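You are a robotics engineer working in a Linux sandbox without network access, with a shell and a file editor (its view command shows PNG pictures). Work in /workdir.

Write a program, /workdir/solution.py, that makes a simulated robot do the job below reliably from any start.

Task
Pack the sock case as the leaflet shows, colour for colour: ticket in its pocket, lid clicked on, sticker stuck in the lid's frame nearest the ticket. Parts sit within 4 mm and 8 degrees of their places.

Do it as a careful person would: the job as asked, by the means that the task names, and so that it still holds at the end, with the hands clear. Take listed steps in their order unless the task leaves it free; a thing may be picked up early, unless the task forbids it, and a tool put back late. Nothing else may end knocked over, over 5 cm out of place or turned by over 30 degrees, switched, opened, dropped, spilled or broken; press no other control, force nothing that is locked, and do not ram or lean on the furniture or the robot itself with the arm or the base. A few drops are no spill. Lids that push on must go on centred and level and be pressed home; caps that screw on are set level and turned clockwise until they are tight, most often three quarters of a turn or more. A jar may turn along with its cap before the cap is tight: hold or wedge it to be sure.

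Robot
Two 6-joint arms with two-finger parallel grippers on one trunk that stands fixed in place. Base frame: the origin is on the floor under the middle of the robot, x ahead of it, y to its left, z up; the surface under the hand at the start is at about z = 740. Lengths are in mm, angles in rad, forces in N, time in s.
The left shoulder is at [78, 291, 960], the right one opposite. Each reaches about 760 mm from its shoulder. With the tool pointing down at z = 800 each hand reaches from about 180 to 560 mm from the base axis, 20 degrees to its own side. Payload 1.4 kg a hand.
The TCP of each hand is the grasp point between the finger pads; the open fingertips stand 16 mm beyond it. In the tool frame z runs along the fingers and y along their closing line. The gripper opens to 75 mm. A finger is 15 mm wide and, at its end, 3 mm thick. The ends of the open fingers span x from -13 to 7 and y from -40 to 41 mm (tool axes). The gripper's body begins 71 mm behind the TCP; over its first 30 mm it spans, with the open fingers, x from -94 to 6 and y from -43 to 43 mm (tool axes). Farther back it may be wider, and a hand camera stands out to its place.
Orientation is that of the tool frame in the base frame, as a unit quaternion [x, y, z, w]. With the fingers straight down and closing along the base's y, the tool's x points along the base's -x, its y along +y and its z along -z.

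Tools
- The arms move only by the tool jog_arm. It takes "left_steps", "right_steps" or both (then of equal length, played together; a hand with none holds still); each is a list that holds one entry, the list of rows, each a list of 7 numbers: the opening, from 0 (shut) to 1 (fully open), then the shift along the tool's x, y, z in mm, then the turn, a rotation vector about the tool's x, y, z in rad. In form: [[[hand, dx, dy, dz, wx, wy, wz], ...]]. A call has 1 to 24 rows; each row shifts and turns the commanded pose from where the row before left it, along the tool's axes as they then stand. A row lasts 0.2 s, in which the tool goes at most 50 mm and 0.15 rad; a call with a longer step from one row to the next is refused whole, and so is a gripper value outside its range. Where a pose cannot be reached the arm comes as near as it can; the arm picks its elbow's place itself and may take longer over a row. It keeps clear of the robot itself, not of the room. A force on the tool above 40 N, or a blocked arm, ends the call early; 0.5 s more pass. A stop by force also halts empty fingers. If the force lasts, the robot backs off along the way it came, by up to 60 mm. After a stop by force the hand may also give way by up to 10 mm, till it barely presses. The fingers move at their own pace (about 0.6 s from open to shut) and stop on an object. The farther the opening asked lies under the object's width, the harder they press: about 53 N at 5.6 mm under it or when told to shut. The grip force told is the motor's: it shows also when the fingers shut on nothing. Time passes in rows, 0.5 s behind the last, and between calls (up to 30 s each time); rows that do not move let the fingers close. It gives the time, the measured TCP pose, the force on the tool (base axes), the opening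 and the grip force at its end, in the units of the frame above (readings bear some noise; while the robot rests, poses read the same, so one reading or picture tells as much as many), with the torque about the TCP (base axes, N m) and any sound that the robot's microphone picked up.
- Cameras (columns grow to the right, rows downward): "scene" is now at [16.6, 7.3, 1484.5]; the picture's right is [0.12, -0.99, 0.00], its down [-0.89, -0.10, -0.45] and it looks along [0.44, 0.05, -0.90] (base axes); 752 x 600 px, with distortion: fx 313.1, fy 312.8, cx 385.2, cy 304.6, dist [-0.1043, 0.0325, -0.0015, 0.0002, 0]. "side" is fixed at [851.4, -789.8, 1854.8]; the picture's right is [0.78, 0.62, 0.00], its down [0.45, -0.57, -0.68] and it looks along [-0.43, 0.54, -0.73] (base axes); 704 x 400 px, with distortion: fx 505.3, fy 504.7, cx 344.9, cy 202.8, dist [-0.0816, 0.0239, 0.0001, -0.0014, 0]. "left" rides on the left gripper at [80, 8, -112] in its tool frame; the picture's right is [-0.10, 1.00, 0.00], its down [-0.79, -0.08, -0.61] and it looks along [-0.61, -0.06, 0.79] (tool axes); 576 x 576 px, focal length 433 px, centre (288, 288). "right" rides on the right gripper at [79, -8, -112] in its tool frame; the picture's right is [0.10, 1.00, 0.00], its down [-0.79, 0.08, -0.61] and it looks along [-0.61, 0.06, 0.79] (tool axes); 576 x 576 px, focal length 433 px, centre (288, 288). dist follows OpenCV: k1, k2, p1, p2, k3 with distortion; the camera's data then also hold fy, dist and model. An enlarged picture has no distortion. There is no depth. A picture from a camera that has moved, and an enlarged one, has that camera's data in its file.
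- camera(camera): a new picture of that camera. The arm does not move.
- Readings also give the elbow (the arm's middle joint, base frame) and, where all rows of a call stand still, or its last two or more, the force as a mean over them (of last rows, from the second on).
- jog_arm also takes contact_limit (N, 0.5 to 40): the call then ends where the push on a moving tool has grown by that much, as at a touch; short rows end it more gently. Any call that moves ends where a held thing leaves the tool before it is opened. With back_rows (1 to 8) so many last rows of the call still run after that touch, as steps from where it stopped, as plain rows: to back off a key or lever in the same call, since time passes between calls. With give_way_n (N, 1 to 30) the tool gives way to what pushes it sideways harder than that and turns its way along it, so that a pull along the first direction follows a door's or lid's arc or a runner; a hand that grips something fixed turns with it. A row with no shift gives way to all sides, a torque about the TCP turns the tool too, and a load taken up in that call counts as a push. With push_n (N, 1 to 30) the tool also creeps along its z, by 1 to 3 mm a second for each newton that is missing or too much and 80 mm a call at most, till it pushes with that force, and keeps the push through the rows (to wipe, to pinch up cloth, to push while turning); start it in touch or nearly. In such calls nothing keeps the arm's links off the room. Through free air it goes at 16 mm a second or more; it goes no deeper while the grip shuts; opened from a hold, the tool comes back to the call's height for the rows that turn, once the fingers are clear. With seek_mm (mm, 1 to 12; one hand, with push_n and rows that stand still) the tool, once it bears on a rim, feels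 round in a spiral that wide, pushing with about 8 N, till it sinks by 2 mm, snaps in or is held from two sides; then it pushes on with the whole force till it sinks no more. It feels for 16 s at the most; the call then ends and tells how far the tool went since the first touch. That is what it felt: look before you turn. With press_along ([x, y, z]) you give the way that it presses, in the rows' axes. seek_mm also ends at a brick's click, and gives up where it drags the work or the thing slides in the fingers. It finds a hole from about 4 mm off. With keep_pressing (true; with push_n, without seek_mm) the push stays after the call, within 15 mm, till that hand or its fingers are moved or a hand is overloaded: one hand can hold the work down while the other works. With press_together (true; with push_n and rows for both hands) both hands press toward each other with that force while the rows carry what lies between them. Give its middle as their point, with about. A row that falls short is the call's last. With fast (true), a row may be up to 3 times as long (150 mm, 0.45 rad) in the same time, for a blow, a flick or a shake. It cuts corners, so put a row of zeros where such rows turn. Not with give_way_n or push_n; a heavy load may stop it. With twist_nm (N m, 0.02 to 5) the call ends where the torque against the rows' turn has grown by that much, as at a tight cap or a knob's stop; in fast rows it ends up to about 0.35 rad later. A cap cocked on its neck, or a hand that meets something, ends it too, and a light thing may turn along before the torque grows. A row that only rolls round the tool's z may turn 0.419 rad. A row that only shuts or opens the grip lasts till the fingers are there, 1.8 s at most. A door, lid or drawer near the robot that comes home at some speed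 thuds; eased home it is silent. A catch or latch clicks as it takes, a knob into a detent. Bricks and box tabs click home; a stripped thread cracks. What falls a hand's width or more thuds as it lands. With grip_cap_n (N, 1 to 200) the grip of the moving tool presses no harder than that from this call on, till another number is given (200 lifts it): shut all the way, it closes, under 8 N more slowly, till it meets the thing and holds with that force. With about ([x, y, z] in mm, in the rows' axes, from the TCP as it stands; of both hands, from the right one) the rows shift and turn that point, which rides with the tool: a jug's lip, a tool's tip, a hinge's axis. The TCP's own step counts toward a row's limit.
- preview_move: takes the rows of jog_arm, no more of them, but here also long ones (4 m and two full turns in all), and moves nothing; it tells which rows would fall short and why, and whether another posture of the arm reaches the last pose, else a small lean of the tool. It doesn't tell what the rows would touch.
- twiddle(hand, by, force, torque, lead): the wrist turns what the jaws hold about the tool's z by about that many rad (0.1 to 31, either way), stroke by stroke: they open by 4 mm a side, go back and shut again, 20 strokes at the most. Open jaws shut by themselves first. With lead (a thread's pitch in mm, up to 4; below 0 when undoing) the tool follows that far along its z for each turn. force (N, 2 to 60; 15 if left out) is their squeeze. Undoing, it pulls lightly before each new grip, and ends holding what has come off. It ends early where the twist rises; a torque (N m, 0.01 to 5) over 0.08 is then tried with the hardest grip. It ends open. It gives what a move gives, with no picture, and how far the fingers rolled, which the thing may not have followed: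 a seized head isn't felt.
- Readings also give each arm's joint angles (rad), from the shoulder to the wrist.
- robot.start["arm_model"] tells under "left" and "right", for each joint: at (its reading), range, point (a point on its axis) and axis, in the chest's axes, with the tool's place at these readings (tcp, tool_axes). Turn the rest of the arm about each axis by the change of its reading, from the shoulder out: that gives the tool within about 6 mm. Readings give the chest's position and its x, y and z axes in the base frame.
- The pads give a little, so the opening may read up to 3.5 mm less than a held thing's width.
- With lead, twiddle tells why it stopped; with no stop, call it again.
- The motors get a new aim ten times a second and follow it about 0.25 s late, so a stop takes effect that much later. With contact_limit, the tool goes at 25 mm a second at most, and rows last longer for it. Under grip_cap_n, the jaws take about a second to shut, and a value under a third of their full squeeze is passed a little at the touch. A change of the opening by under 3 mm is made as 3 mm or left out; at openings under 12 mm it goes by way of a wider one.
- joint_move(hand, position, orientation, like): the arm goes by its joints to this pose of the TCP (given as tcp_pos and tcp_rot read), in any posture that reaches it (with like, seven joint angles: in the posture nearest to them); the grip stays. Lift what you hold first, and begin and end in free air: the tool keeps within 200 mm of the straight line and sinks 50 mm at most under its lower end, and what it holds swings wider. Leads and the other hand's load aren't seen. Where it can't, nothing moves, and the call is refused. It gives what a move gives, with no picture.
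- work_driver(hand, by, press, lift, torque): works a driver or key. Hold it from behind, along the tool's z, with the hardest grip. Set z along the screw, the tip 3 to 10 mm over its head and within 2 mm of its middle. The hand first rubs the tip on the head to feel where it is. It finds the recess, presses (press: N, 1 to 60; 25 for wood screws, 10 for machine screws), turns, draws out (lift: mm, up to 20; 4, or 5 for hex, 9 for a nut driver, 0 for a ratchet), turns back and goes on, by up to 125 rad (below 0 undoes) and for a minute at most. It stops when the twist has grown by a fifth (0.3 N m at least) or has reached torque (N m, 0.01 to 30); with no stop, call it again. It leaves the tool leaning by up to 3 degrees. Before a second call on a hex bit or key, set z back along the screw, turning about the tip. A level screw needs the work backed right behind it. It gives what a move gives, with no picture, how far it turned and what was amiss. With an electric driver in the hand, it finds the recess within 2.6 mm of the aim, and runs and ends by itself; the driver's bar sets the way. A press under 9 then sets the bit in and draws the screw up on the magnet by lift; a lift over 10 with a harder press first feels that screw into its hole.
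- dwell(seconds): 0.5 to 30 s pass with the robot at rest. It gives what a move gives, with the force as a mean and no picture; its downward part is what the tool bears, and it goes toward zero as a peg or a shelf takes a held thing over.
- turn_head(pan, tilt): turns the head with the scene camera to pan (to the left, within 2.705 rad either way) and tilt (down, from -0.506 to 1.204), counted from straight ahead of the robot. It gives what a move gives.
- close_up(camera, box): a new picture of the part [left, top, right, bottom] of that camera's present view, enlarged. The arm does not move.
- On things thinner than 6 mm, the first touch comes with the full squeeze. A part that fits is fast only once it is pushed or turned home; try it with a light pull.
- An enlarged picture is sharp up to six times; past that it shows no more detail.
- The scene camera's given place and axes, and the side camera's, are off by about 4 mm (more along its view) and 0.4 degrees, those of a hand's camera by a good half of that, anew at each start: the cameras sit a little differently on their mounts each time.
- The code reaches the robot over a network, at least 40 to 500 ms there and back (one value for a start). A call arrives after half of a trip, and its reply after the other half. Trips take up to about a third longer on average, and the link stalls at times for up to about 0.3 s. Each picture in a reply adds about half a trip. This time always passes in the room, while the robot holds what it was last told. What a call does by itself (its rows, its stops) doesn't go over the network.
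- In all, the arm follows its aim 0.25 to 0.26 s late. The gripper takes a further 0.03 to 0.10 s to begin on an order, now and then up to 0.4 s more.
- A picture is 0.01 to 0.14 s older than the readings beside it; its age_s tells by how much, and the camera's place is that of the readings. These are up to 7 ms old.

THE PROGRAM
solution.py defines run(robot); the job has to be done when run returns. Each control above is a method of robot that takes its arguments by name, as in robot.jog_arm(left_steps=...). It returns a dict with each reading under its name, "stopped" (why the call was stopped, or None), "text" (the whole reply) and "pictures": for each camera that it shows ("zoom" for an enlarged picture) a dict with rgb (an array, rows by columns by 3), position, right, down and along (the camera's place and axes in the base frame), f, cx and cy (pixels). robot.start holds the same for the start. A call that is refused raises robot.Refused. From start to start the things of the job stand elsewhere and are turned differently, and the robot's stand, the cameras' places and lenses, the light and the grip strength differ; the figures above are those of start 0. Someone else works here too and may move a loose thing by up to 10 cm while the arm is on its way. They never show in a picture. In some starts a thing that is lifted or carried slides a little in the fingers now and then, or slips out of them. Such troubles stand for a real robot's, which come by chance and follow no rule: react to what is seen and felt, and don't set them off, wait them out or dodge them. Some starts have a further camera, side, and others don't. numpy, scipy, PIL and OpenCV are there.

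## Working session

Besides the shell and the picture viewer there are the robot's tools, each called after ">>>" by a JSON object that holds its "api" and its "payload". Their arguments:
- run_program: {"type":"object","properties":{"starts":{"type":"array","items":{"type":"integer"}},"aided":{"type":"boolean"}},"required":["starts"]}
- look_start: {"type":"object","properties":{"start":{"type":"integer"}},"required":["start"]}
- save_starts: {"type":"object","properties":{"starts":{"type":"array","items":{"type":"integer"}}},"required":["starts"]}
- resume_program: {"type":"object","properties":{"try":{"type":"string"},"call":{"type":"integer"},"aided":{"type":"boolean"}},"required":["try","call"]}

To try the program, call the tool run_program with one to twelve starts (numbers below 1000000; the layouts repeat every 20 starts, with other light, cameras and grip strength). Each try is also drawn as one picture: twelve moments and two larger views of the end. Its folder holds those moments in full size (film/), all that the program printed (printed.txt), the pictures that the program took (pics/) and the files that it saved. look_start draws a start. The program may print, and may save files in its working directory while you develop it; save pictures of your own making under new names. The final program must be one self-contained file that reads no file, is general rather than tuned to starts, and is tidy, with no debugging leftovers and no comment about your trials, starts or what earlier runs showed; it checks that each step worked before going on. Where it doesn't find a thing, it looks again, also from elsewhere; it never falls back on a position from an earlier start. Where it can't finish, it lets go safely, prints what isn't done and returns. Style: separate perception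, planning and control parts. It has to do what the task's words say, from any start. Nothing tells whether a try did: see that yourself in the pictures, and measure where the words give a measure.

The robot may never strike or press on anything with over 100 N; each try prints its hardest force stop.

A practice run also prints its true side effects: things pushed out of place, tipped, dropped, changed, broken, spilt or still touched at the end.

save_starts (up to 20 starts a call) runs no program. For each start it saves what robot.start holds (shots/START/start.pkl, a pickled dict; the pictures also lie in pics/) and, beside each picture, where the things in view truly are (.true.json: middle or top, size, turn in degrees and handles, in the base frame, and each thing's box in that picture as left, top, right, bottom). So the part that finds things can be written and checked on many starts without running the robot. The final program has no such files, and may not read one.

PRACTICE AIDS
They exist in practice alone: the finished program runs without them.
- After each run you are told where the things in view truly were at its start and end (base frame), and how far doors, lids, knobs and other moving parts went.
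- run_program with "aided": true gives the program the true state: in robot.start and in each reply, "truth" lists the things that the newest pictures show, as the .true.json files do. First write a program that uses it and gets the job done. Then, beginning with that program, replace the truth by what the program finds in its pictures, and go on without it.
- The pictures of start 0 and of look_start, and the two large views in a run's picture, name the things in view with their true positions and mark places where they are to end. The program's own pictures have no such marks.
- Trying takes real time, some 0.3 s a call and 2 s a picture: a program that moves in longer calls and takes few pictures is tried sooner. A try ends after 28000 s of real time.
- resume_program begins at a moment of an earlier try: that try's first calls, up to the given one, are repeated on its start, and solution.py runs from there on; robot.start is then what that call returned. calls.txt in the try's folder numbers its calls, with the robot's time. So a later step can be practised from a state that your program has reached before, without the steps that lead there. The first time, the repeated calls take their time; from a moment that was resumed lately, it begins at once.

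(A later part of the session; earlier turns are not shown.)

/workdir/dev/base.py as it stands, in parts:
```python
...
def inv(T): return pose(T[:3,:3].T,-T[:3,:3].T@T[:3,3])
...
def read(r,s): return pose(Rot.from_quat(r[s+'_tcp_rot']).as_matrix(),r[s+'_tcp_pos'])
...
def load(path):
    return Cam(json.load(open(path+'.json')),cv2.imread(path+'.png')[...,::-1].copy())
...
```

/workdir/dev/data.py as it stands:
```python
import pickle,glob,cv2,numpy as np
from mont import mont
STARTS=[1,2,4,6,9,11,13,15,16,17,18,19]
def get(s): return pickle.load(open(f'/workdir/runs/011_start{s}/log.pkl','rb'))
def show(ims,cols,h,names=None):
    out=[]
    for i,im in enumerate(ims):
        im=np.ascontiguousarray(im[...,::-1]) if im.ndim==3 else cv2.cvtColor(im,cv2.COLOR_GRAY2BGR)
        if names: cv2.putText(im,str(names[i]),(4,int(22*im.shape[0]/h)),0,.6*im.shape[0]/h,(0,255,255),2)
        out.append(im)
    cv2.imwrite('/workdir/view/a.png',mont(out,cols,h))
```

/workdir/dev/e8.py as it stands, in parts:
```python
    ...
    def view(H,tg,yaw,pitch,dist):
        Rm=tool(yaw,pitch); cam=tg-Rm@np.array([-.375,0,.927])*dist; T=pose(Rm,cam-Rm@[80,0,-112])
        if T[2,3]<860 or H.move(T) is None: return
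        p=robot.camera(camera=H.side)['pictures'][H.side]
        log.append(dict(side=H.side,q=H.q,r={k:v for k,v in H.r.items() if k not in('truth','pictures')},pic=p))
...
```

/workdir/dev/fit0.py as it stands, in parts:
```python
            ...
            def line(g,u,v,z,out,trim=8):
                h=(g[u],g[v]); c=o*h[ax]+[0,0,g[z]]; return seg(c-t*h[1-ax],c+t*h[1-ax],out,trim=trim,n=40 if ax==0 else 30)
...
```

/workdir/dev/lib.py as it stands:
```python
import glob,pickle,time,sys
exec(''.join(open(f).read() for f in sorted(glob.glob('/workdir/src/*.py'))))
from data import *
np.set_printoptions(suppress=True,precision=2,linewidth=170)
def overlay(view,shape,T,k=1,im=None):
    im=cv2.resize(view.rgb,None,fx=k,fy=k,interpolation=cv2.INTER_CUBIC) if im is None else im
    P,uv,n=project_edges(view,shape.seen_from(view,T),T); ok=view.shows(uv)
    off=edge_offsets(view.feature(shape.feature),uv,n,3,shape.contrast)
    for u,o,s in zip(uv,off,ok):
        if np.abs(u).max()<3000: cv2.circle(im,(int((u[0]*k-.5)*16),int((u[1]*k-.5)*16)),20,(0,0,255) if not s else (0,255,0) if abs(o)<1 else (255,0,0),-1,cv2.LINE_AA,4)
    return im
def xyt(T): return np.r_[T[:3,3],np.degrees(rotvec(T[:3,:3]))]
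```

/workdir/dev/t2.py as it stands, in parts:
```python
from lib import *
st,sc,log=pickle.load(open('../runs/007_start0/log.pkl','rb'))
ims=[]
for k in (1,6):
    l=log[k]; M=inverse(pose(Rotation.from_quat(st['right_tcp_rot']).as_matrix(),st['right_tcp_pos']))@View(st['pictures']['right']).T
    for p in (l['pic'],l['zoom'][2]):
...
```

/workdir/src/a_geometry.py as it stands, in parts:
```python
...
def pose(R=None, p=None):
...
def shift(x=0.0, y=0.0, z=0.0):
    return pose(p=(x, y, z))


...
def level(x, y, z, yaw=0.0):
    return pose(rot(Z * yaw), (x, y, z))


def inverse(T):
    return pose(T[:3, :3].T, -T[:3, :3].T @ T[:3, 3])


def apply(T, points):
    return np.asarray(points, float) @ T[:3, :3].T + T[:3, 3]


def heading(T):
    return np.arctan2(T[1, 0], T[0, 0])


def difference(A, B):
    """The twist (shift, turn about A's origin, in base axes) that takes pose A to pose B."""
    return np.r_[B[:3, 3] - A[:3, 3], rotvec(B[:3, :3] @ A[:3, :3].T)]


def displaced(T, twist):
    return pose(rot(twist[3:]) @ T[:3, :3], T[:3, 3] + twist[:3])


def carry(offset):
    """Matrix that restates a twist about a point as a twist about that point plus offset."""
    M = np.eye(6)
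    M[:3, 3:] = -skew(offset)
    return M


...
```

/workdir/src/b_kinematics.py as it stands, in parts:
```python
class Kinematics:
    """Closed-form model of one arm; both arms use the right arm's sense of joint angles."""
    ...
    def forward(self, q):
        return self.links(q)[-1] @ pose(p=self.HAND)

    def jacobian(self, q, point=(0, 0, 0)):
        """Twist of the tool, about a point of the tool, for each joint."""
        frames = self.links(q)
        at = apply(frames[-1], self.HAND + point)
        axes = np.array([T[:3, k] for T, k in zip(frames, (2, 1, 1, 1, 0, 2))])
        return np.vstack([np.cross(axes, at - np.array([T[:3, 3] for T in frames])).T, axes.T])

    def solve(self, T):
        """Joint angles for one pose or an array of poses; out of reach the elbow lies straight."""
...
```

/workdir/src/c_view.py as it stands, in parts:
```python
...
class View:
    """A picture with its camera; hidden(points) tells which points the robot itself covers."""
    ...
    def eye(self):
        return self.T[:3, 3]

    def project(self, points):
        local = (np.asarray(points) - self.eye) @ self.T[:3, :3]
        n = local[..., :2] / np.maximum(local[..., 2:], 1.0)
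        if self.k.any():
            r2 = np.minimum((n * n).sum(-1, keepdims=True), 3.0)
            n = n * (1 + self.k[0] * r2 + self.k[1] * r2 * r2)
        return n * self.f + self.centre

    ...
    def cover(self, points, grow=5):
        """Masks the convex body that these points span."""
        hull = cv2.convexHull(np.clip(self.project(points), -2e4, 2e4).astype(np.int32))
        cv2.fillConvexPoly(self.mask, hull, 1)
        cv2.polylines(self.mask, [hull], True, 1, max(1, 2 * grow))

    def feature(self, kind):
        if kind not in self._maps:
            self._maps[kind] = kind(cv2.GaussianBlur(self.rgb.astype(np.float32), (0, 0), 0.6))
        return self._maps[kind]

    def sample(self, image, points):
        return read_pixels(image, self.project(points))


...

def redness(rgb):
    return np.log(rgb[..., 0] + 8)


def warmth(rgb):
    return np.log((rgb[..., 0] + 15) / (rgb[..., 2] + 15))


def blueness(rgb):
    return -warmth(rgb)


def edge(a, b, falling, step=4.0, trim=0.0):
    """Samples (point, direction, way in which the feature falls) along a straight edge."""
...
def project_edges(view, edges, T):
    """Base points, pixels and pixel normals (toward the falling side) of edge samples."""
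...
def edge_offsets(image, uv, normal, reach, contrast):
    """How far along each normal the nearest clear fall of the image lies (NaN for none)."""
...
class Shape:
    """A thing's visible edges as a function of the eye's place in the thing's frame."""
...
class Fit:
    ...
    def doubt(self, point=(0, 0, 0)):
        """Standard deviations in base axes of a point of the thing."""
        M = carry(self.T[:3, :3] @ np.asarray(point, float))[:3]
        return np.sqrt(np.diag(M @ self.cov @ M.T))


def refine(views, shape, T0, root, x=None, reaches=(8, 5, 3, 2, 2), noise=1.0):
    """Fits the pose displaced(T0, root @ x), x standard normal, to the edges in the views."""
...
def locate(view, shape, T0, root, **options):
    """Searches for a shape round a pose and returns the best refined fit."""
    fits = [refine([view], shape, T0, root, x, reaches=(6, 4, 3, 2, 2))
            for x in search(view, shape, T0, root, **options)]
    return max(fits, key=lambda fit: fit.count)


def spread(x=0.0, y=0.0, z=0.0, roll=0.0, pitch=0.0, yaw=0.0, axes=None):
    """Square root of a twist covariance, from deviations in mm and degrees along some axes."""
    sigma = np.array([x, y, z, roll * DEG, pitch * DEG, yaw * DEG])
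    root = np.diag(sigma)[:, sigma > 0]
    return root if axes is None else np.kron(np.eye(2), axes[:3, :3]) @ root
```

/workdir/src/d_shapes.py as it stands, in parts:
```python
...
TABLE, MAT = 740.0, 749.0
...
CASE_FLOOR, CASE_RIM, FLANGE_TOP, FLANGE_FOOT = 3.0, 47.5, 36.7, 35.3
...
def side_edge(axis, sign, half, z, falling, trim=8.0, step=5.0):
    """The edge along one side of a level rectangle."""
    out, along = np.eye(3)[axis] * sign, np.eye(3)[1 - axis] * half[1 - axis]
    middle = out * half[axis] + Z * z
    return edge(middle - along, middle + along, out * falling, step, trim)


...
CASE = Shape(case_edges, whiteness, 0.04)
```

View /workdir/view/a.png

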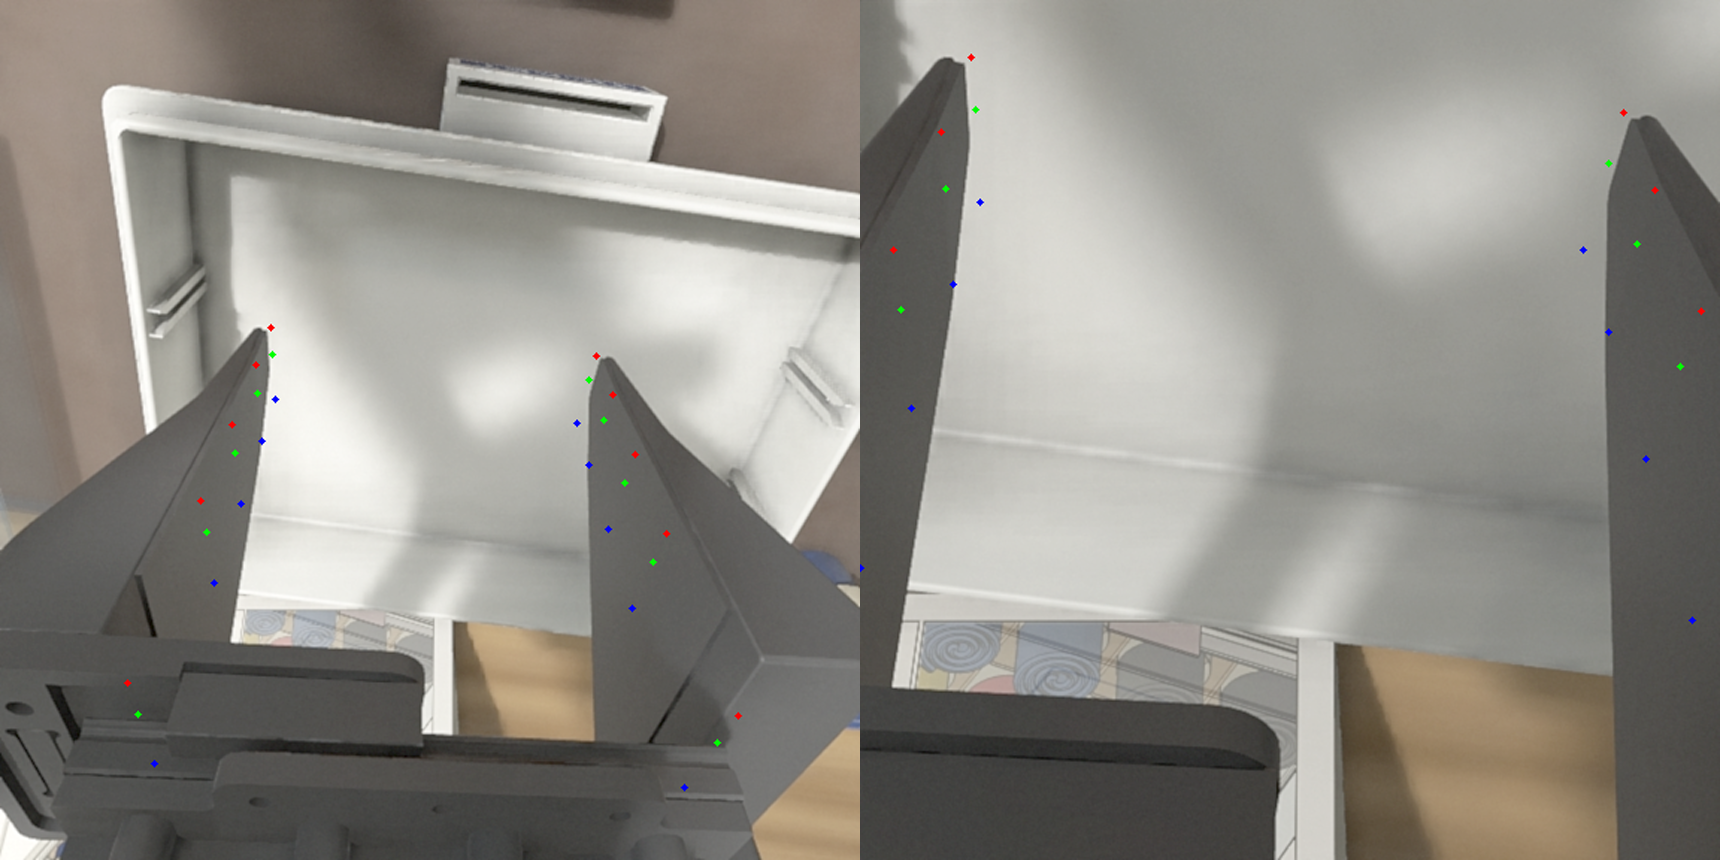

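```bash
cd /workdir/dev; cat > t3.py <<'E'
from lib import *
def rd(r,s): return pose(Rotation.from_quat(r[s+'_tcp_rot']).as_matrix(),r[s+'_tcp_pos'])
def outline(p,gap=74.9):
    ax,bx,cx,t1,x2,t2,x3,t3=p; E=[]
    for sg in (1,-1):
        P=lambda x,t,z:np.array([x,sg*(gap/2+t),z])
        E+=[edge(P(ax,0,16),P(bx,0,16),sg*Y,1.5,1),edge(P(bx,0,16),P(cx,0,-20),sg*Y,3,1),edge(P(ax,t1,16),P(x2,t2,-10),-sg*Y,1.5,1.5),edge(P(x2,t2,-10),P(x3,t3,-35),-sg*Y,3,2),edge(P(ax,0,16),P(ax,t1,16),-Z,.6,.6)]
    return np.vstack(E)
st,sc,log=pickle.load(open('../runs/007_start0/log.pkl','rb'))
M=inverse(rd(st,'right'))@View(st['pictures']['right']).T; v=View(log[1]['pic'],M)
px=np.array([[(265,330),(269,372),(250,510),(256,330),(196,398),(100,474)],[(600,360),(589,402),(591,540),(612,360),(670,432),(760,514)]])/1.493
def r0(x):
    ax,bx,cx,t1,x2,t2,x3,t3=7,*x[:7]; out=[]
    for sg,q in zip((-1,1),px):
        P=lambda x_,t,z:v.project(np.array([x_,sg*(37.45+t),z])+x[7:])
        out+=[P(ax,0,16)-q[0],P(bx,0,16)-q[1],P(ax,t1,16)-q[3],P(x2,t2,-10)-q[4]]
        for a,b,c in ((P(bx,0,16),P(cx,0,-20),q[2]),(P(x2,t2,-10),P(x3,t3,-35),q[5])): d=(b-a)/np.linalg.norm(b-a); out.append([d[0]*(c-a)[1]-d[1]*(c-a)[0]])
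    return np.r_[np.concatenate(out),(x[5]-14)*.1]
s=least_squares(r0,[-6,-30,2.5,10,8,14,20,0,0,0]); print(s.x,np.abs(s.fun).max()); p=np.r_[7,s.x[:7]]
sets=[]
for k in STARTS:
    st,d,sc,log=get(k)
    for sd in ('left','right'):
        M=inverse(rd(st,sd))@View(st['pictures'][sd]).T; sets.append([View(l['pic'],M) for l in log if l['side']==sd])
for it in range(3):
    sh=Shape(lambda e:outline(p),brightness,.08); F=[refine(vs,sh,np.eye(4),spread(3,3,3,.25,.25,.25),reaches=(16,12,8,5,3,2,2)) for vs in sets]
    obs=[]
    for vs,f in zip(sets,F):
        for v in vs:
            _,uv,n=project_edges(v,outline(p),f.T); o=edge_offsets(v.feature(brightness),uv,n,3,.15); obs.append((v,f.T,uv+n*o[:,None],n))
    n0=len(outline(p))
    def r1(x):
        E=outline(np.r_[7,x]); 
        if len(E)!=n0: return np.full(n0*len(obs)+1,3.)
        return np.r_[np.nan_to_num(np.concatenate([((v.project(apply(T,E[:,:3]))-u)*n).sum(1) for v,T,u,n in obs])),(x[5]-p[6])*20]
    p=np.r_[7,least_squares(r1,p[1:],loss='cauchy',f_scale=.5).x]
    A=np.array([np.r_[xyt(f.T),f.share] for f in F]); print(p,'\n',A.mean(0),A.std(0),A[:,6].min())
print(A[::2].mean(0),A[1::2].mean(0),F[0].doubt(),F[1].doubt())
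show([overlay(sets[i][0],sh,F[i].T,2)[300:900] for i in (0,7)],1,400)
E
python3 t3.py
```

```text
[ -4.24 -30.24   2.29   6.85   7.89  13.12  10.78   1.51  -0.18  -4.25] 1.352431515120088
[  7.    -4.27 -30.25   2.4    6.82   7.85  13.11  10.78] 
 [ 0.01 -0.78 -2.31  0.08  0.46  0.01  0.81] [2.69 1.72 2.69 0.17 0.14 0.11 0.03] 0.7395833333333334
[  7.    -4.27 -30.25   2.4    6.82   7.85  13.11  10.78] 
 [ 0.02 -0.79 -2.31  0.08  0.44  0.02  0.83] [2.7  1.72 2.69 0.17 0.14 0.12 0.04] 0.7416666666666667
[  7.    -4.27 -30.25   2.4    6.82   7.85  13.11  10.78] 
 [ 0.02 -0.79 -2.31  0.08  0.44  0.02  0.83] [2.7  1.72 2.69 0.17 0.14 0.12 0.04] 0.7416666666666667
[-0.96 -0.76 -0.91  0.21  0.49  0.05  0.81] [ 1.   -0.81 -3.7  -0.05  0.38 -0.02  0.84] [0.06 0.06 0.12] [0.08 0.08 0.19]
```

View /workdir/view/a.png

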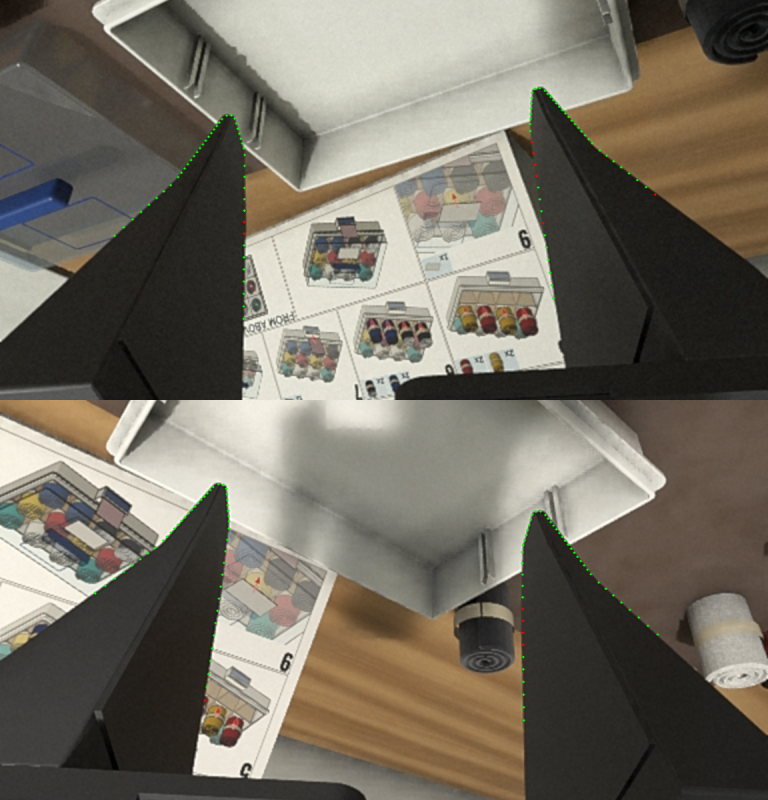

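```bash
cd /workdir/dev; cat > t4.py <<'E'
exec(open('t3.py').read().split('def outline')[0])
def outline(p,gap=74.9):
    ax,bx,cx,t1,x2,t2,x3,t3,g,dx,az=p; E=[]
    def e(a,b,f,n,tr): return edge(a,b,f,(np.linalg.norm(b-a)-2*tr)/(n-.5),tr)
    for sg in (1,-1):
        P=lambda x,t,z:np.array([x,sg*(gap/2+g+t),z])
        E+=[e(P(ax,0,az),P(bx,0,az),sg*Y,6,1),e(P(bx,0,az),P(cx,0,4),sg*Y,6,1),e(P(cx,0,4),P(dx,0,-20),sg*Y,6,1),e(P(ax,t1,az),P(x2,t2,-10),-sg*Y,14,1.5),e(P(x2,t2,-10),P(x3,t3,-35),-sg*Y,6,2),e(P(ax,0,az),P(ax,t1,az),-Z,2,.6)]
    return np.vstack(E)
sets=[]
for k in STARTS:
    st,d,sc,log=get(k)
    for sd in ('left','right'):
        M=inverse(rd(st,sd))@View(st['pictures'][sd]).T; sets.append([View(l['pic'],M) for l in log if l['side']==sd])
p=np.array([5.2,-6,-14,2.4,5,7.9,11.5,10.8,.45,-32,16])
for it in range(4):
    sh=Shape(lambda e:outline(p),brightness,.08); F=[refine(vs,sh,np.eye(4),spread(3,3,3),reaches=(16,12,8,5,3,2,2)) for vs in sets]
    obs=[]; A=np.array([np.r_[F_.T[:3,3],F_.share] for F_ in F]); m=A[:,:3].mean(0)*[1,0,1]
    for vs,f in zip(sets,F):
        for v in vs:
            _,uv,n=project_edges(v,outline(p),f.T); o=edge_offsets(v.feature(brightness),uv,n,3,.15); obs.append((v,shift(*-m)@f.T,uv+n*o[:,None],n))
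    def r1(x):
        E=outline(np.r_[x,16]); return np.r_[np.nan_to_num(np.concatenate([((v.project(apply(T,E[:,:3]))-u)*n).sum(1) for v,T,u,n in obs])),(x[6]-11.5)*20,(x[4]-5)*5]
    p=np.r_[least_squares(r1,p[:-1],loss='cauchy',f_scale=.5).x,16]
    print(p,A.mean(0),A.std(0),A[:,3].min())
E
python3 t4.py
```

```text
[  5.79  -5.11 -15.92   2.78   6.1    6.98   8.51  14.26   0.72 -32.1   16.  ] [ 0.86 -0.82 -0.66  0.7 ] [2.72 1.75 2.72 0.04] 0.64
[  5.81  -5.25 -16.24   2.73   6.     7.08   7.32  15.61   0.76 -32.17  16.  ] [ 0.03 -0.82 -0.04  0.85] [2.75 1.77 2.71 0.04] 0.72
[  5.8   -5.35 -16.35   2.71   5.87   7.18   6.92  16.08   0.77 -32.25  16.  ] [ 0.01 -0.82 -0.01  0.85] [2.75 1.77 2.72 0.04] 0.745
[  5.8   -5.41 -16.4    2.7    5.79   7.24   6.72  16.33   0.78 -32.3   16.  ] [ 0.   -0.82  0.    0.85] [2.75 1.78 2.73 0.04] 0.755
```

```bash
cd /workdir/src; cat >> d_shapes.py <<'E'
def finger_corners(gap, sign):
    """One finger's outline in the tool frame: the pad's far side, then the back from the tip."""
    corners = np.array([(-32.3, 0, -20), (-16.4, 0, 4), (-5.4, 0, 16), (5.8, 0, 16),
                        (5.8, 2.7, 16), (5.8, 7.2, -10), (6.7, 16.3, -35)])
    return (corners + Y * (gap / 2 + 0.75)) * [1, sign, 1]


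def finger_shape(gap):
    edges = []
    for sign in (1, -1):
        corners = finger_corners(gap, sign)
        ways = (sign * Y, sign * Y, sign * Y, -Z, -sign * Y, -sign * Y)
        edges += [edge(a, b, way, 2.5, 0.8) for a, b, way in zip(corners, corners[1:], ways)]
    return Shape(lambda eye: np.vstack(edges), brightness, 0.08)


def cover_gripper(view, hand, gap):
    """Masks the fingers and the gripper's body in the picture of the hand at this pose."""
    for sign in (1, -1):
        corners = finger_corners(gap, sign)
        root = [(-70, sign * gap / 2, -70), (8, sign * (gap / 2 + 36), -70)]
        view.cover(apply(hand, np.vstack([corners[:-1], root[0], corners[-2] - 50 * Z])), 7)
        view.cover(apply(hand, np.vstack([corners[-2:], root])), 7)
    view.cover(apply(hand, [(x, y, z) for x, z in ((14, -66), (-60, -95)) for y in (-90, 90)]))


E
cat > f_calibration.py <<'E'
class Calibration:
    """Where a hand truly is at given joint readings, learnt from its camera's views of the case."""

    OFFSETS = np.array([1.0, 1.5, 1.5, 3.0, 3.0, 3.0]) * DEG
    SAG = np.array([0.6, 0.6, 0.6, 0.6]) * DEG
    STAND = np.array([5.0, 5.0, 3.0, 0.3 * DEG, 0.3 * DEG, 0.3 * DEG])
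    MOUNT = np.array([0.4, 0.4, 0.4, 0.3 * DEG, 0.3 * DEG, 0.3 * DEG])
    SCATTER = np.array([0.6, 0.6, 0.6, 0.2 * DEG, 0.2 * DEG, 0.2 * DEG])
    SIGMA = np.r_[OFFSETS, SAG, STAND, MOUNT]

    def __init__(self, kinematics):
        self.kinematics = kinematics
        self.x = np.zeros(len(self.SIGMA))
        self.root = np.eye(len(self.SIGMA))
        self.seen = []

    def hand(self, q, x=None):
        offsets, sag, stand, mount = np.split((self.x if x is None else x) * self.SIGMA, (6, 10, 16))
        levers = -self.kinematics.jacobian(q, (-44, 0, -100))[2, 1:5] / (400, 300, 140, 70)
        T = self.kinematics.forward(q + offsets + np.r_[0, sag * levers, 0])
        base = pose(p=self.kinematics.base)
        return displaced(base, stand) @ inverse(base) @ T @ pose(rot(mount[3:]), mount[:3])

    def joints(self, T, q=None):
        """The joint readings at which the hand is truly at T."""
        q = self.kinematics.solve(T) if q is None else q
        for _ in range(3):
            q = self.kinematics.solve(self.kinematics.forward(q) @ inverse(self.hand(q)) @ T)
        return q

    def doubt(self, q):
        """Square root of the covariance of the hand's twist."""
        T = self.hand(q)
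        slope = np.stack([difference(T, self.hand(q, self.x + 0.01 * column)) * 100
                          for column in self.root.T], 1)
        return np.linalg.cholesky(slope @ slope.T + np.diag(self.SCATTER ** 2))

    def learn(self, q, T, cov):
        self.seen.append((q, T, np.linalg.inv(np.linalg.cholesky(cov + np.diag(self.SCATTER ** 2)))))
        result = least_squares(lambda x: np.concatenate(
            [x] + [weight @ difference(T, self.hand(q, x)) for q, T, weight in self.seen]), self.x)
        self.x = result.x
        self.root = np.linalg.cholesky(np.linalg.inv(result.jac.T @ result.jac))


def corrected_eye(view, seen):
    """The pose that puts the scene camera's case level on the mat, and the correction for it."""
    ray = seen[:3, 3] - view.eye
    case = level(*(view.eye + ray * (MAT - view.eye[2]) / ray[2]), heading(seen))
    return case, case @ inverse(seen)


E
cd ../dev; cat > t5.py <<'E'
from lib import *
def rd(r,s): return pose(Rotation.from_quat(r[s+'_tcp_rot']).as_matrix(),r[s+'_tcp_pos'])
cases=pickle.load(open('cases.pkl','rb')); OUT={}; ims=[];nm=[]
for k in STARTS:
    st,d,sc,log=get(k); z=View(sc['case']); g=refine([z],CASE,cases[k],spread(5,5,5,.5,.5,2)); case,C=corrected_eye(z,g.T); OUT[k]=dict(case=case,C=C)
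    for sd in ('right','left'):
        K=Kinematics(st['arm_model'][sd]); cal=Calibration(K); M0=inverse(rd(st,sd))@View(st['pictures'][sd]).T
        L=[l for l in log if l['side']==sd]
        ff=refine([View(l['pic'],M0) for l in L],finger_shape(74.9),np.eye(4),spread(3,3,3),reaches=(16,12,8,5,3,2,2)); M=inverse(ff.T)@M0
        sh=[];pred=[]
        for i,l in enumerate(L[:-1]):
            v=View(l['pic']); q=K.solve(v.reported@inverse(M0)); H=cal.hand(q); v.T=H@M; cover_gripper(v,H,74.9)
            root=1.3*carry(case[:3,3]-H[:3,3])@cal.doubt(q); t=time.time()
            f=locate(v,CASE,case,root,draws=20000 if i==0 else 3000,first=25 if i==0 else 14,keep=6)
            Ht=case@inverse(f.T)@H; B=carry(H[:3,3]-f.T[:3,3]); sh.append(f.share); pred.append(np.abs(difference(H,Ht)[:3]).max())
            if f.share>.5: cal.learn(q,Ht,4*B@f.cov@B.T)
            else: ims.append(overlay(v,CASE,f.T)); nm.append(f'{k}{sd}{i}')
        r=np.array([difference(T,cal.hand(q)) for q,T,_ in cal.seen]).reshape(-1,6); r[:,3:]/=DEG
        print(k,sd[0],np.array(sh),np.round(pred,1),'res',np.abs(r).max(0) if len(r) else 0,'off',np.round(cal.x[:10]*cal.SIGMA[:10]/DEG,1))
        OUT[k][sd]=(cal.x,cal.root,cal.seen,M0,M)
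pickle.dump(OUT,open('cal.pkl','wb'))
if ims: show(ims[:8],4,400,nm)
E
python3 t5.py
```

```text
1 r [0.85] [7.3] res [0.   0.06 0.02 0.03 0.   0.  ] off [ 0.2  0.5  0.2 -0.1  2.  -1.3  0.1  0.  -0.   0. ]
1 l [0.82 0.79 0.91 0.86] [7.6 1.5 2.3 1.2] res [0.78 0.9  0.36 0.16 0.13 0.11] off [ 0.4  0.8 -0.3  2.6  0.1 -1.  -0.1 -0.  -0.2 -0.5]
2 r [0.76 0.71 0.73 0.86] [1.3 1.4 2.1 0.5] res [1.23 0.53 0.28 0.24 0.31 0.13] off [ 0.6 -0.5  0.6 -0.9  1.9 -1.7  0.2 -0.1 -0.2 -0.2]
2 l [0.81 0.82 0.9  0.93] [6.5 2.9 1.8 0.6] res [0.66 0.54 0.79 0.13 0.3  0.12] off [-0.3  0.1  0.3 -1.6 -1.4 -3.8  0.3 -0.1  0.  -0.1]
4 r [0.83 0.81 0.81 0.91] [6.9 1.9 1.5 0.6] res [0.55 0.86 0.68 0.2  0.15 0.06] off [-0.8  0.2  0.8 -0.3 -0.7  2.8  0.1  0.1  0.  -0.3]
4 l [0.8  0.76 0.89 0.86] [6.4 1.  2.6 0.5] res [0.71 0.72 0.37 0.08 0.25 0.15] off [-0.2  0.4  0.2  0.6 -1.2  2.  -0.   0.  -0.1 -0.4]
6 r [0.82 0.86 0.75 0.89] [10.   1.3  3.1  0.9] res [0.27 0.53 0.63 0.11 0.13 0.15] off [ 0.   0.6  0.8  2.4  0.3 -2.8 -0.   0.2 -0.  -0.3]
6 l [0.72 0.76 0.87 0.79] [7.4 3.8 1.3 0.6] res [1.1  1.5  0.48 0.32 0.3  0.1 ] off [ 0.2  0.1  0.8  1.6 -0.9 -0.1  0.1  0.1  0.  -0.5]
9 r [0.94 0.81 0.74 0.92] [4.1 1.4 2.6 1. ] res [0.62 0.75 0.82 0.12 0.18 0.07] off [ 0.4 -0.5  0.5 -0.6  0.9  0.7  0.3  0.   0.3 -0.3]
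9 l [0.76 0.83 0.83 0.75] [7.2 2.2 1.7 0.9] res [0.82 1.44 0.63 0.3  0.27 0.13] off [-0.3  0.1  0.1  0.3 -0.8 -3.4  0.3 -0.1 -0.1 -0.1]
11 r [0.75 0.72 0.7  0.71] [11.1  5.2  1.8  0.8] res [1.41 0.94 0.56 0.21 0.18 0.08] off [-0.8  0.3  0.7  0.4 -0.4 -2.3  0.1  0.1  0.1 -0.8]
11 l [0.85 0.82 0.86 0.85] [11.4  2.1  3.9  0.4] res [0.47 0.64 0.41 0.15 0.19 0.09] off [ 0.5  0.1  0.6  1.  -0.6  0.2 -0.   0.1 -0.1 -0.5]
13 r [0.77] [5.8] res [0.21 0.04 0.15 0.   0.07 0.03] off [0.3 0.2 0.4 0.8 2.7 1.  0.  0.1 0.  0. ]
13 l [0.77 0.77 0.87 0.81] [5.5 0.5 1.4 1.1] res [0.68 0.57 0.3  0.1  0.16 0.06] off [ 0.4  0.2  0.2 -0.2  2.1 -0.5 -0.1  0.1 -0.   0.2]
15 r [0.85 0.76 0.76 0.83] [4.6 1.  1.6 0.6] res [0.37 0.74 0.51 0.13 0.06 0.09] off [ 0.  -0.1  0.6 -1.7  0.1  0.2  0.   0.1 -0.1 -0.3]
15 l [0.69 0.78 0.9  0.81] [2.9 2.4 1.1 1. ] res [0.97 1.05 0.6  0.23 0.31 0.07] off [-0.1 -0.1  0.6 -1.7 -1.5 -0.8  0.2 -0.  -0.1 -0.4]
16 r [0.91 0.84 0.76 0.93] [4.4 2.  1.4 0.6] res [0.75 0.57 0.71 0.19 0.15 0.09] off [-0.7  0.3  0.3 -0.4 -2.1  1.6  0.1  0.  -0.1 -0.4]
16 l [0.83 0.68 0.85 0.87] [5.6 1.3 1.4 0.6] res [0.52 0.43 0.47 0.13 0.17 0.11] off [ 0.3 -0.   0.6 -0.6 -0.7  0.5  0.1  0.1  0.  -0.2]
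17 r [0.84 0.8  0.79 0.88] [6.1 2.9 1.4 0.4] res [0.67 0.32 0.64 0.09 0.17 0.09] off [ 0.7  0.   0.8 -0.8  2.3  0.6  0.   0.1  0.1 -0.5]
17 l [0.74 0.75 0.82 0.81] [1.2 1.3 1.3 1.9] res [0.88 0.87 0.99 0.2  0.17 0.1 ] off [-0.1 -0.7  0.9 -1.8 -1.7 -0.6  0.3 -0.1 -0.2 -0.1]
18 r [0.86] [13.1] res [0.03 0.05 0.02 0.01 0.01 0.01] off [-0.4  0.5  0.5  1.7  1.  -1.1  0.1  0.1  0.  -0. ]
18 l [0.9  0.8  0.95 0.92] [6.4 0.8 1.9 0.8] res [0.97 1.09 0.57 0.14 0.19 0.06] off [-0.6  0.1  0.  -0.1 -0.5  1.   0.2 -0.1 -0.  -0.4]
19 r [0.83 0.77 0.77 0.9 ] [10.8  2.4  5.2  1.4] res [0.75 1.29 0.53 0.18 0.12 0.09] off [ 0.   0.2  1.   2.9  0.  -0.8  0.1  0.3  0.2 -0.6]
19 l [0.76 0.73 0.81 0.75] [19.5  2.2  2.4  0.9] res [0.55 0.94 0.6  0.22 0.15 0.09] off [ 0.6  0.4  0.9  3.4 -1.9  1.4  0.1  0.1 -0.  -0.5]
```

```bash
cd /workdir/dev; cat >> lib.py <<'E'
CAL=pickle.load(open('/workdir/dev/cal.pkl','rb'))
def sview(k,name,sc=None):
    v=View((sc or get(k)[2])[name]); v.T=CAL[k]['C']@v.T; return v
def planim(v,T,x0,x1,y0,y1,z,res=.25,gamma=.7,grid=10):
    xs=np.arange(x1,x0,-res)-res/2; ys=np.arange(y1,y0,-res)-res/2
    P=np.stack([*np.meshgrid(xs,ys,indexing='ij'),np.full((len(xs),len(ys)),z)],-1)
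    im=(255*(v.sample(v.rgb,apply(T,P))/255.)**gamma).astype(np.uint8)
    for x in np.arange(np.ceil(x0/grid)*grid,x1,grid):
        r=int((x1-x)/res); cv2.line(im,(0,r),(8,r),(0,255,255)); cv2.putText(im,'%d'%x,(9,r+4),0,.35,(0,255,255))
        for y in np.arange(np.ceil(y0/grid)*grid,y1,grid): cv2.circle(im,(int((y1-y)/res),r),1,(0,255,255),-1)
    for y in np.arange(np.ceil(y0/grid/2)*grid*2,y1,grid*2): cv2.putText(im,'%d'%y,(int((y1-y)/res)-10,10),0,.35,(0,255,255))
    return im
E
cat > t6.py <<'E'
from lib import *
k=13; c=CAL[k]['case']; T=c@shift(-457,11,-749)
show([planim(sview(k,'rack'),T,190,370,-440,-180,795,.3),planim(sview(k,'lid'),T,355,565,-455,-190,788.5,.35),planim(sview(k,'rack'),T,190,370,-440,-180,765,.3),planim(sview(k,'sticker'),T,225,325,-100,45,799,.17)],2,600)
E
python3 t6.py
```

```text
(no output)
```

View /workdir/view/a.png

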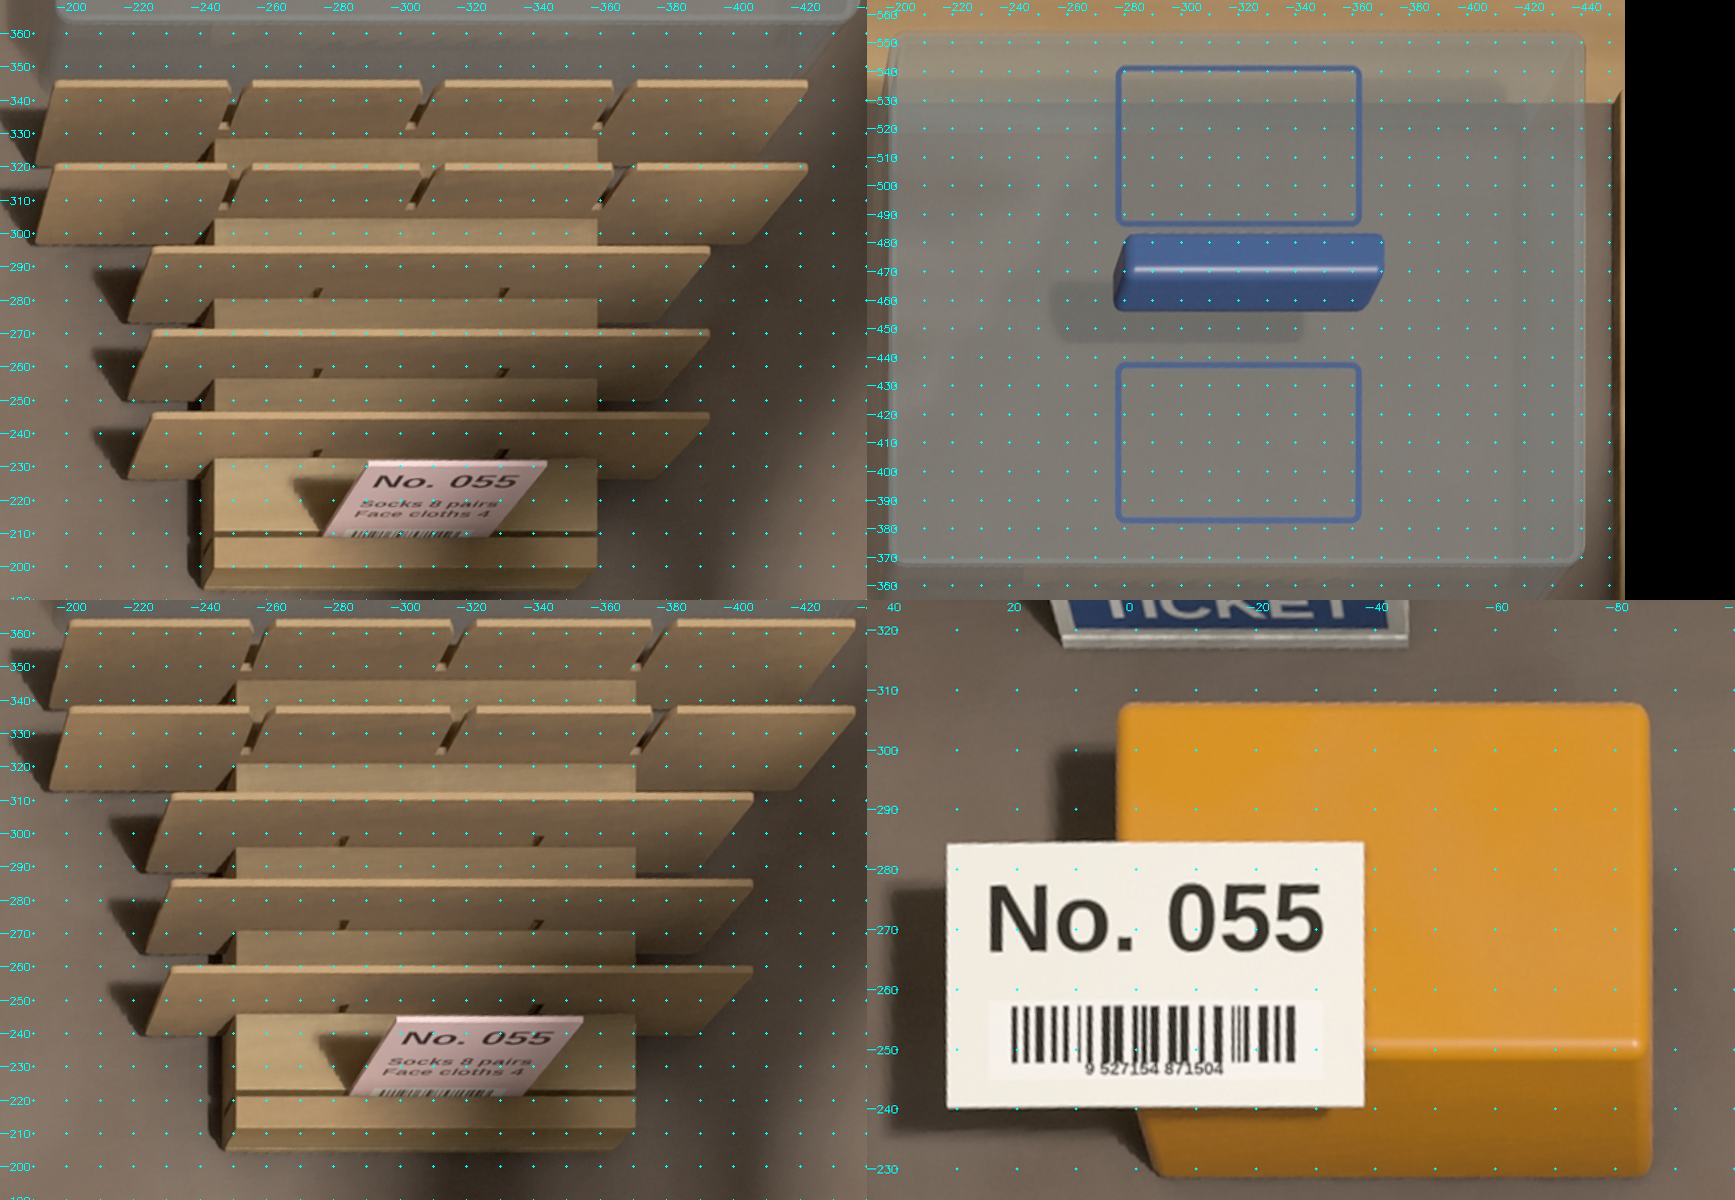

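```bash
cd /workdir/src; python3 - <<'E'
s=open('c_view.py').read()
s=s.replace('''def redness(rgb):
    return np.log(rgb[..., 0] + 8)


def warmth(rgb):
    return np.log((rgb[..., 0] + 15) / (rgb[..., 2] + 15))
''','''def warmth(rgb):
    return np.log((rgb[..., 0] + 15) / (rgb[..., 2] + 15))


def tan(rgb):
    return np.log(rgb[..., 0] + 8) + 0.5 * warmth(rgb)
''')
open('c_view.py','w').write(s)
s=open('d_shapes.py').read()
s=s.replace('''def finger_corners''','''def moved_edges(edges, T):
    R = T[:3, :3].T
    return np.hstack([apply(T, edges[:, :3]), edges[:, 3:6] @ R, edges[:, 6:9] @ R])


def box_outline(eye, low, high, step=4.0, trim=1.5):
    """The edges of a box that part a face seen from the eye from one that isn't."""
    bounds, edges = np.array([low, high], float), []
    for (a, b), i, j in itertools.product(((0, 1), (0, 2), (1, 2)), (0, 1), (0, 1)):
        seen_a, seen_b = ((eye[k] - bounds[n, k]) * (2 * n - 1) > 0 for k, n in ((a, i), (b, j)))
        if seen_a != seen_b:
            ends = bounds.copy()
            ends[:, a], ends[:, b] = bounds[i, a], bounds[j, b]
            out = np.eye(3)[a] * (2 * i - 1) + np.eye(3)[b] * (2 * j - 1)
            edges.append(edge(*ends, out, step, min(trim, np.abs(ends[1] - ends[0]).max() / 4)))
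    return np.vstack(edges)


class Card:
    """A divider or the ticket: its size, its slot in the rack and how it shows in pictures."""

    def __init__(self, name, length, height, slot, racked, held):
        self.name, self.length, self.height, self.slot = name, length, height, slot
        self.low, self.high = np.array([-1, -length / 2, 0]), np.array([1, length / 2, height])
        self.racked = Shape(self.racked_edges, racked, 0.04)
        self.held = Shape(lambda eye: box_outline(eye, self.low, self.high, 2.0), held, 0.04)

    def corners(self):
        return np.array(list(itertools.product(*zip(self.low, self.high))))

    def racked_edges(self, eye):
        outline = box_outline(eye, self.low, self.high, 3.0)
        clear = (np.abs(outline[:, 1]) > RACK_HALF[1] + 8) | (outline[:, 2] > RACK_TOP - RACK_FLOOR)
        top = [edge((x, self.low[1], self.height), (x, self.high[1], self.height), X * x, 7, 2)
               for x in (-1, 1)]
        return np.vstack([outline[clear & (outline[:, 2] < self.height)]] + top)


RACK_HALF, RACK_TOP, RACK_FLOOR = (72.5, 60.0), 17.0, 4.0
LONG_DIVIDERS = [Card("long divider", 228.0, 42.0, x, tan, warmth) for x in (62.5, 37.5)]
SHORT_DIVIDERS = [Card("short divider", 169.0, 42.0, x, tan, warmth) for x in (12.5, -12.5, -37.5)]
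TICKET = Card("ticket", 52.0, 66.0, -62.5, whiteness, whiteness)


def rack_shape(cards):
    """The rack with these dividers in it."""
    def edges(eye):
        slots = [shift(card.slot, 0, RACK_FLOOR) for card in cards]
        parts = [moved_edges(card.racked_edges(apply(inverse(slot), eye)), slot)
                 for card, slot in zip(cards, slots)]
        base = box_outline(eye, (-RACK_HALF[0], -RACK_HALF[1], 0), (*RACK_HALF, RACK_TOP))
        return np.vstack(parts + [base[base[:, 0] > max([c.slot + 25 for c in cards] + [-99])],
                                  base[base[:, 0] < min([c.slot - 20 for c in cards] + [-99])]])
    return Shape(edges, tan, 0.04)


LID_HALF, LID_TOP, LID_SEAT = (92.3, 121.3), 39.5, FLANGE_TOP
FRAME_X, FRAME_HALF, FRAME_LINE = 52.0, (27.2, 42.2), 0.8
HANDLE_HALF, HANDLE_HEIGHT = (6.0, 44.5), 19.5


def lid_edges(eye):
    edges = []
    for x, axis, sign, falling in itertools.product((-FRAME_X, FRAME_X), (0, 1), (1, -1), (1, -1)):
        line = side_edge(axis, sign, np.add(FRAME_HALF, falling * FRAME_LINE), LID_TOP, falling, 4)
        edges.append(moved_edges(line, shift(x)))
    return np.vstack(edges)


def handle_edges(eye):
    return box_outline(eye, (-HANDLE_HALF[0], -HANDLE_HALF[1], LID_TOP),
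                       (*HANDLE_HALF, LID_TOP + HANDLE_HEIGHT - 1), trim=3)


LID = Shape(lid_edges, blueness, 0.03)
HANDLE = Shape(handle_edges, blueness, 0.06)

STICKER_HALF, BLOCK_HALF, BLOCK_TOP = (22.0, 35.0), (30.0, 44.5), 50.0
STICKER = Shape(lambda eye: np.vstack([side_edge(axis, sign, STICKER_HALF, 0, 1, 2, 2.5) for axis, sign
                                       in itertools.product((0, 1), (1, -1))]), whiteness, 0.1)
BLOCK = Shape(lambda eye: box_outline(eye, (-BLOCK_HALF[0], -BLOCK_HALF[1], 0),
                                      (*BLOCK_HALF, BLOCK_TOP - 0.5), trim=4), warmth, 0.1)


def finger_corners''')
open('d_shapes.py','w').write(s)
E
cd ../dev; cat > t7.py <<'E'
from lib import *
DIV=LONG_DIVIDERS+SHORT_DIVIDERS; ims=[]
for k in STARTS:
    st,d,sc,log=get(k); c=CAL[k]['case']; R=shift(457.7,-11.7,749)@inverse(c); w=sview(k,'wide',sc); t=time.time()
    def rep(n,f,g): return f'{n} {f.share:.2f} {g.share:.2f} {xyt(R@g.T)[[0,1,2,5]]}'
    f=locate(w,rack_shape(DIV),level(300,-300,MAT),spread(70,100,yaw=10),draws=30000,first=8); z=sview(k,'rack',sc); g=refine([z],rack_shape(DIV),f.T,spread(3,3,1,yaw=1)); a=rep('rack',f,g)
    if k in(2,11): ims.append(overlay(z,rack_shape(DIV),g.T))
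    f=locate(w,HANDLE,level(470,-300,MAT),spread(70,100,yaw=10),draws=30000,first=8); z=sview(k,'lid',sc); g=locate(z,LID,f.T,spread(2,2,1,yaw=2),draws=1000,first=8); b=rep('lid',f,g)
    if k in(2,): ims.append(overlay(z,HANDLE,g.T,im=overlay(z,LID,g.T)))
    f=locate(w,STICKER,level(290,0,MAT+50),spread(70,100,yaw=10),draws=30000,first=8); z=sview(k,'sticker',sc); g=refine([z],STICKER,f.T,spread(3,3,1,yaw=2)); e=rep('st',f,g)
    h=locate(z,BLOCK,g.T@shift(16,-38,-50),spread(4,4,yaw=3),draws=1000)
    if k in(2,): ims.append(overlay(z,BLOCK,h.T,im=overlay(z,STICKER,g.T)))
    print(k,a,b,e,xyt(R@h.T)[[0,1,5]],round(h.share,2))
show(ims,2,520)
E
python3 t7.py
```

```text
1 rack 0.59 0.86 [ 285.12 -311.49  746.22   -0.01] lid 0.89 1.00 [ 463.38 -321.04  748.36   -0.03] st 0.64 0.73 [262.66  -4.09 799.86  -0.01] [281.25 -41.69   0.03] 0.55
2 rack 0.64 0.87 [ 284.69 -310.96  746.76    0.02] lid 0.78 1.00 [ 463.75 -321.01  747.74   -0.03] st 0.76 0.94 [262.9   -3.23 800.33   0.09] [278.22 -40.71  -0.02] 0.46
4 rack 0.65 0.90 [ 284.91 -311.36  746.54   -0.  ] lid 0.89 1.00 [ 463.74 -321.18  748.09   -0.  ] st 1.00 0.97 [263.37  -3.88 799.68   0.08] [281.45 -41.37  -0.02] 0.57
6 rack 0.62 0.88 [ 284.7  -311.    746.79    0.02] lid 0.72 1.00 [ 463.82 -321.12  747.67   -0.02] st 0.52 0.84 [263.2   -3.47 799.99   0.04] [278.62 -40.84   0.01] 0.49
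9 rack 0.72 0.90 [ 284.67 -311.32  746.69   -0.  ] lid 0.96 1.00 [ 468.93 -313.1   747.66    1.81] st 1.00 1.00 [263.08  -3.29 800.11   0.1 ] [281.02 -40.36  -0.06] 0.49
11 rack 0.73 0.78 [ 284.63 -311.68  746.94   -0.02] lid 0.89 1.00 [ 463.52 -321.17  748.29    0.02] st 1.00 1.00 [263.46  -4.16 799.66   0.12] [281.24 -42.07   0.01] 0.49
13 rack 0.64 0.85 [ 285.02 -311.36  745.96   -0.02] lid 0.89 1.00 [ 463.05 -320.94  748.5    -0.05] st 0.70 0.00 [ 232.86 -279.17  799.     -0.14] [ 248.81 -317.18   -0.15] 0.0
15 rack 0.67 0.87 [ 284.79 -310.76  746.64    0.03] lid 0.89 1.00 [ 463.44 -320.55  748.29   -0.06] st 0.73 0.57 [348.65 -10.89 799.01   0.01] [384.91 -48.97  -0.23] 0.26
16 rack 0.64 0.89 [ 284.63 -311.26  746.77    0.02] lid 0.89 1.00 [ 463.52 -321.22  748.19    0.01] st 0.81 0.00 [ 225.21 -319.7   799.     -0.24] [ 241.05 -357.81   -0.27] 0.0
17 rack 0.73 0.88 [ 284.78 -311.49  746.62   -0.  ] lid 0.89 1.00 [ 463.93 -321.4   747.55    0.02] st 0.99 1.00 [263.54  -3.94 799.92   0.09] [281.36 -41.44  -0.04] 0.57
18 rack 0.59 0.86 [ 284.97 -311.83  746.37   -0.  ] lid 0.96 1.00 [ 463.13 -321.28  748.5    -0.  ] st 1.00 0.76 [262.87  -4.06 799.48  -0.01] [281.22 -41.79  -0.03] 0.57
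19 rack 0.66 0.89 [ 284.78 -311.16  746.39    0.02] lid 0.89 1.00 [ 463.63 -321.04  747.86    0.03] st 0.86 0.00 [ 225.25 -319.36  799.     -0.18] [ 241.22 -357.38   -0.17] 0.0
```

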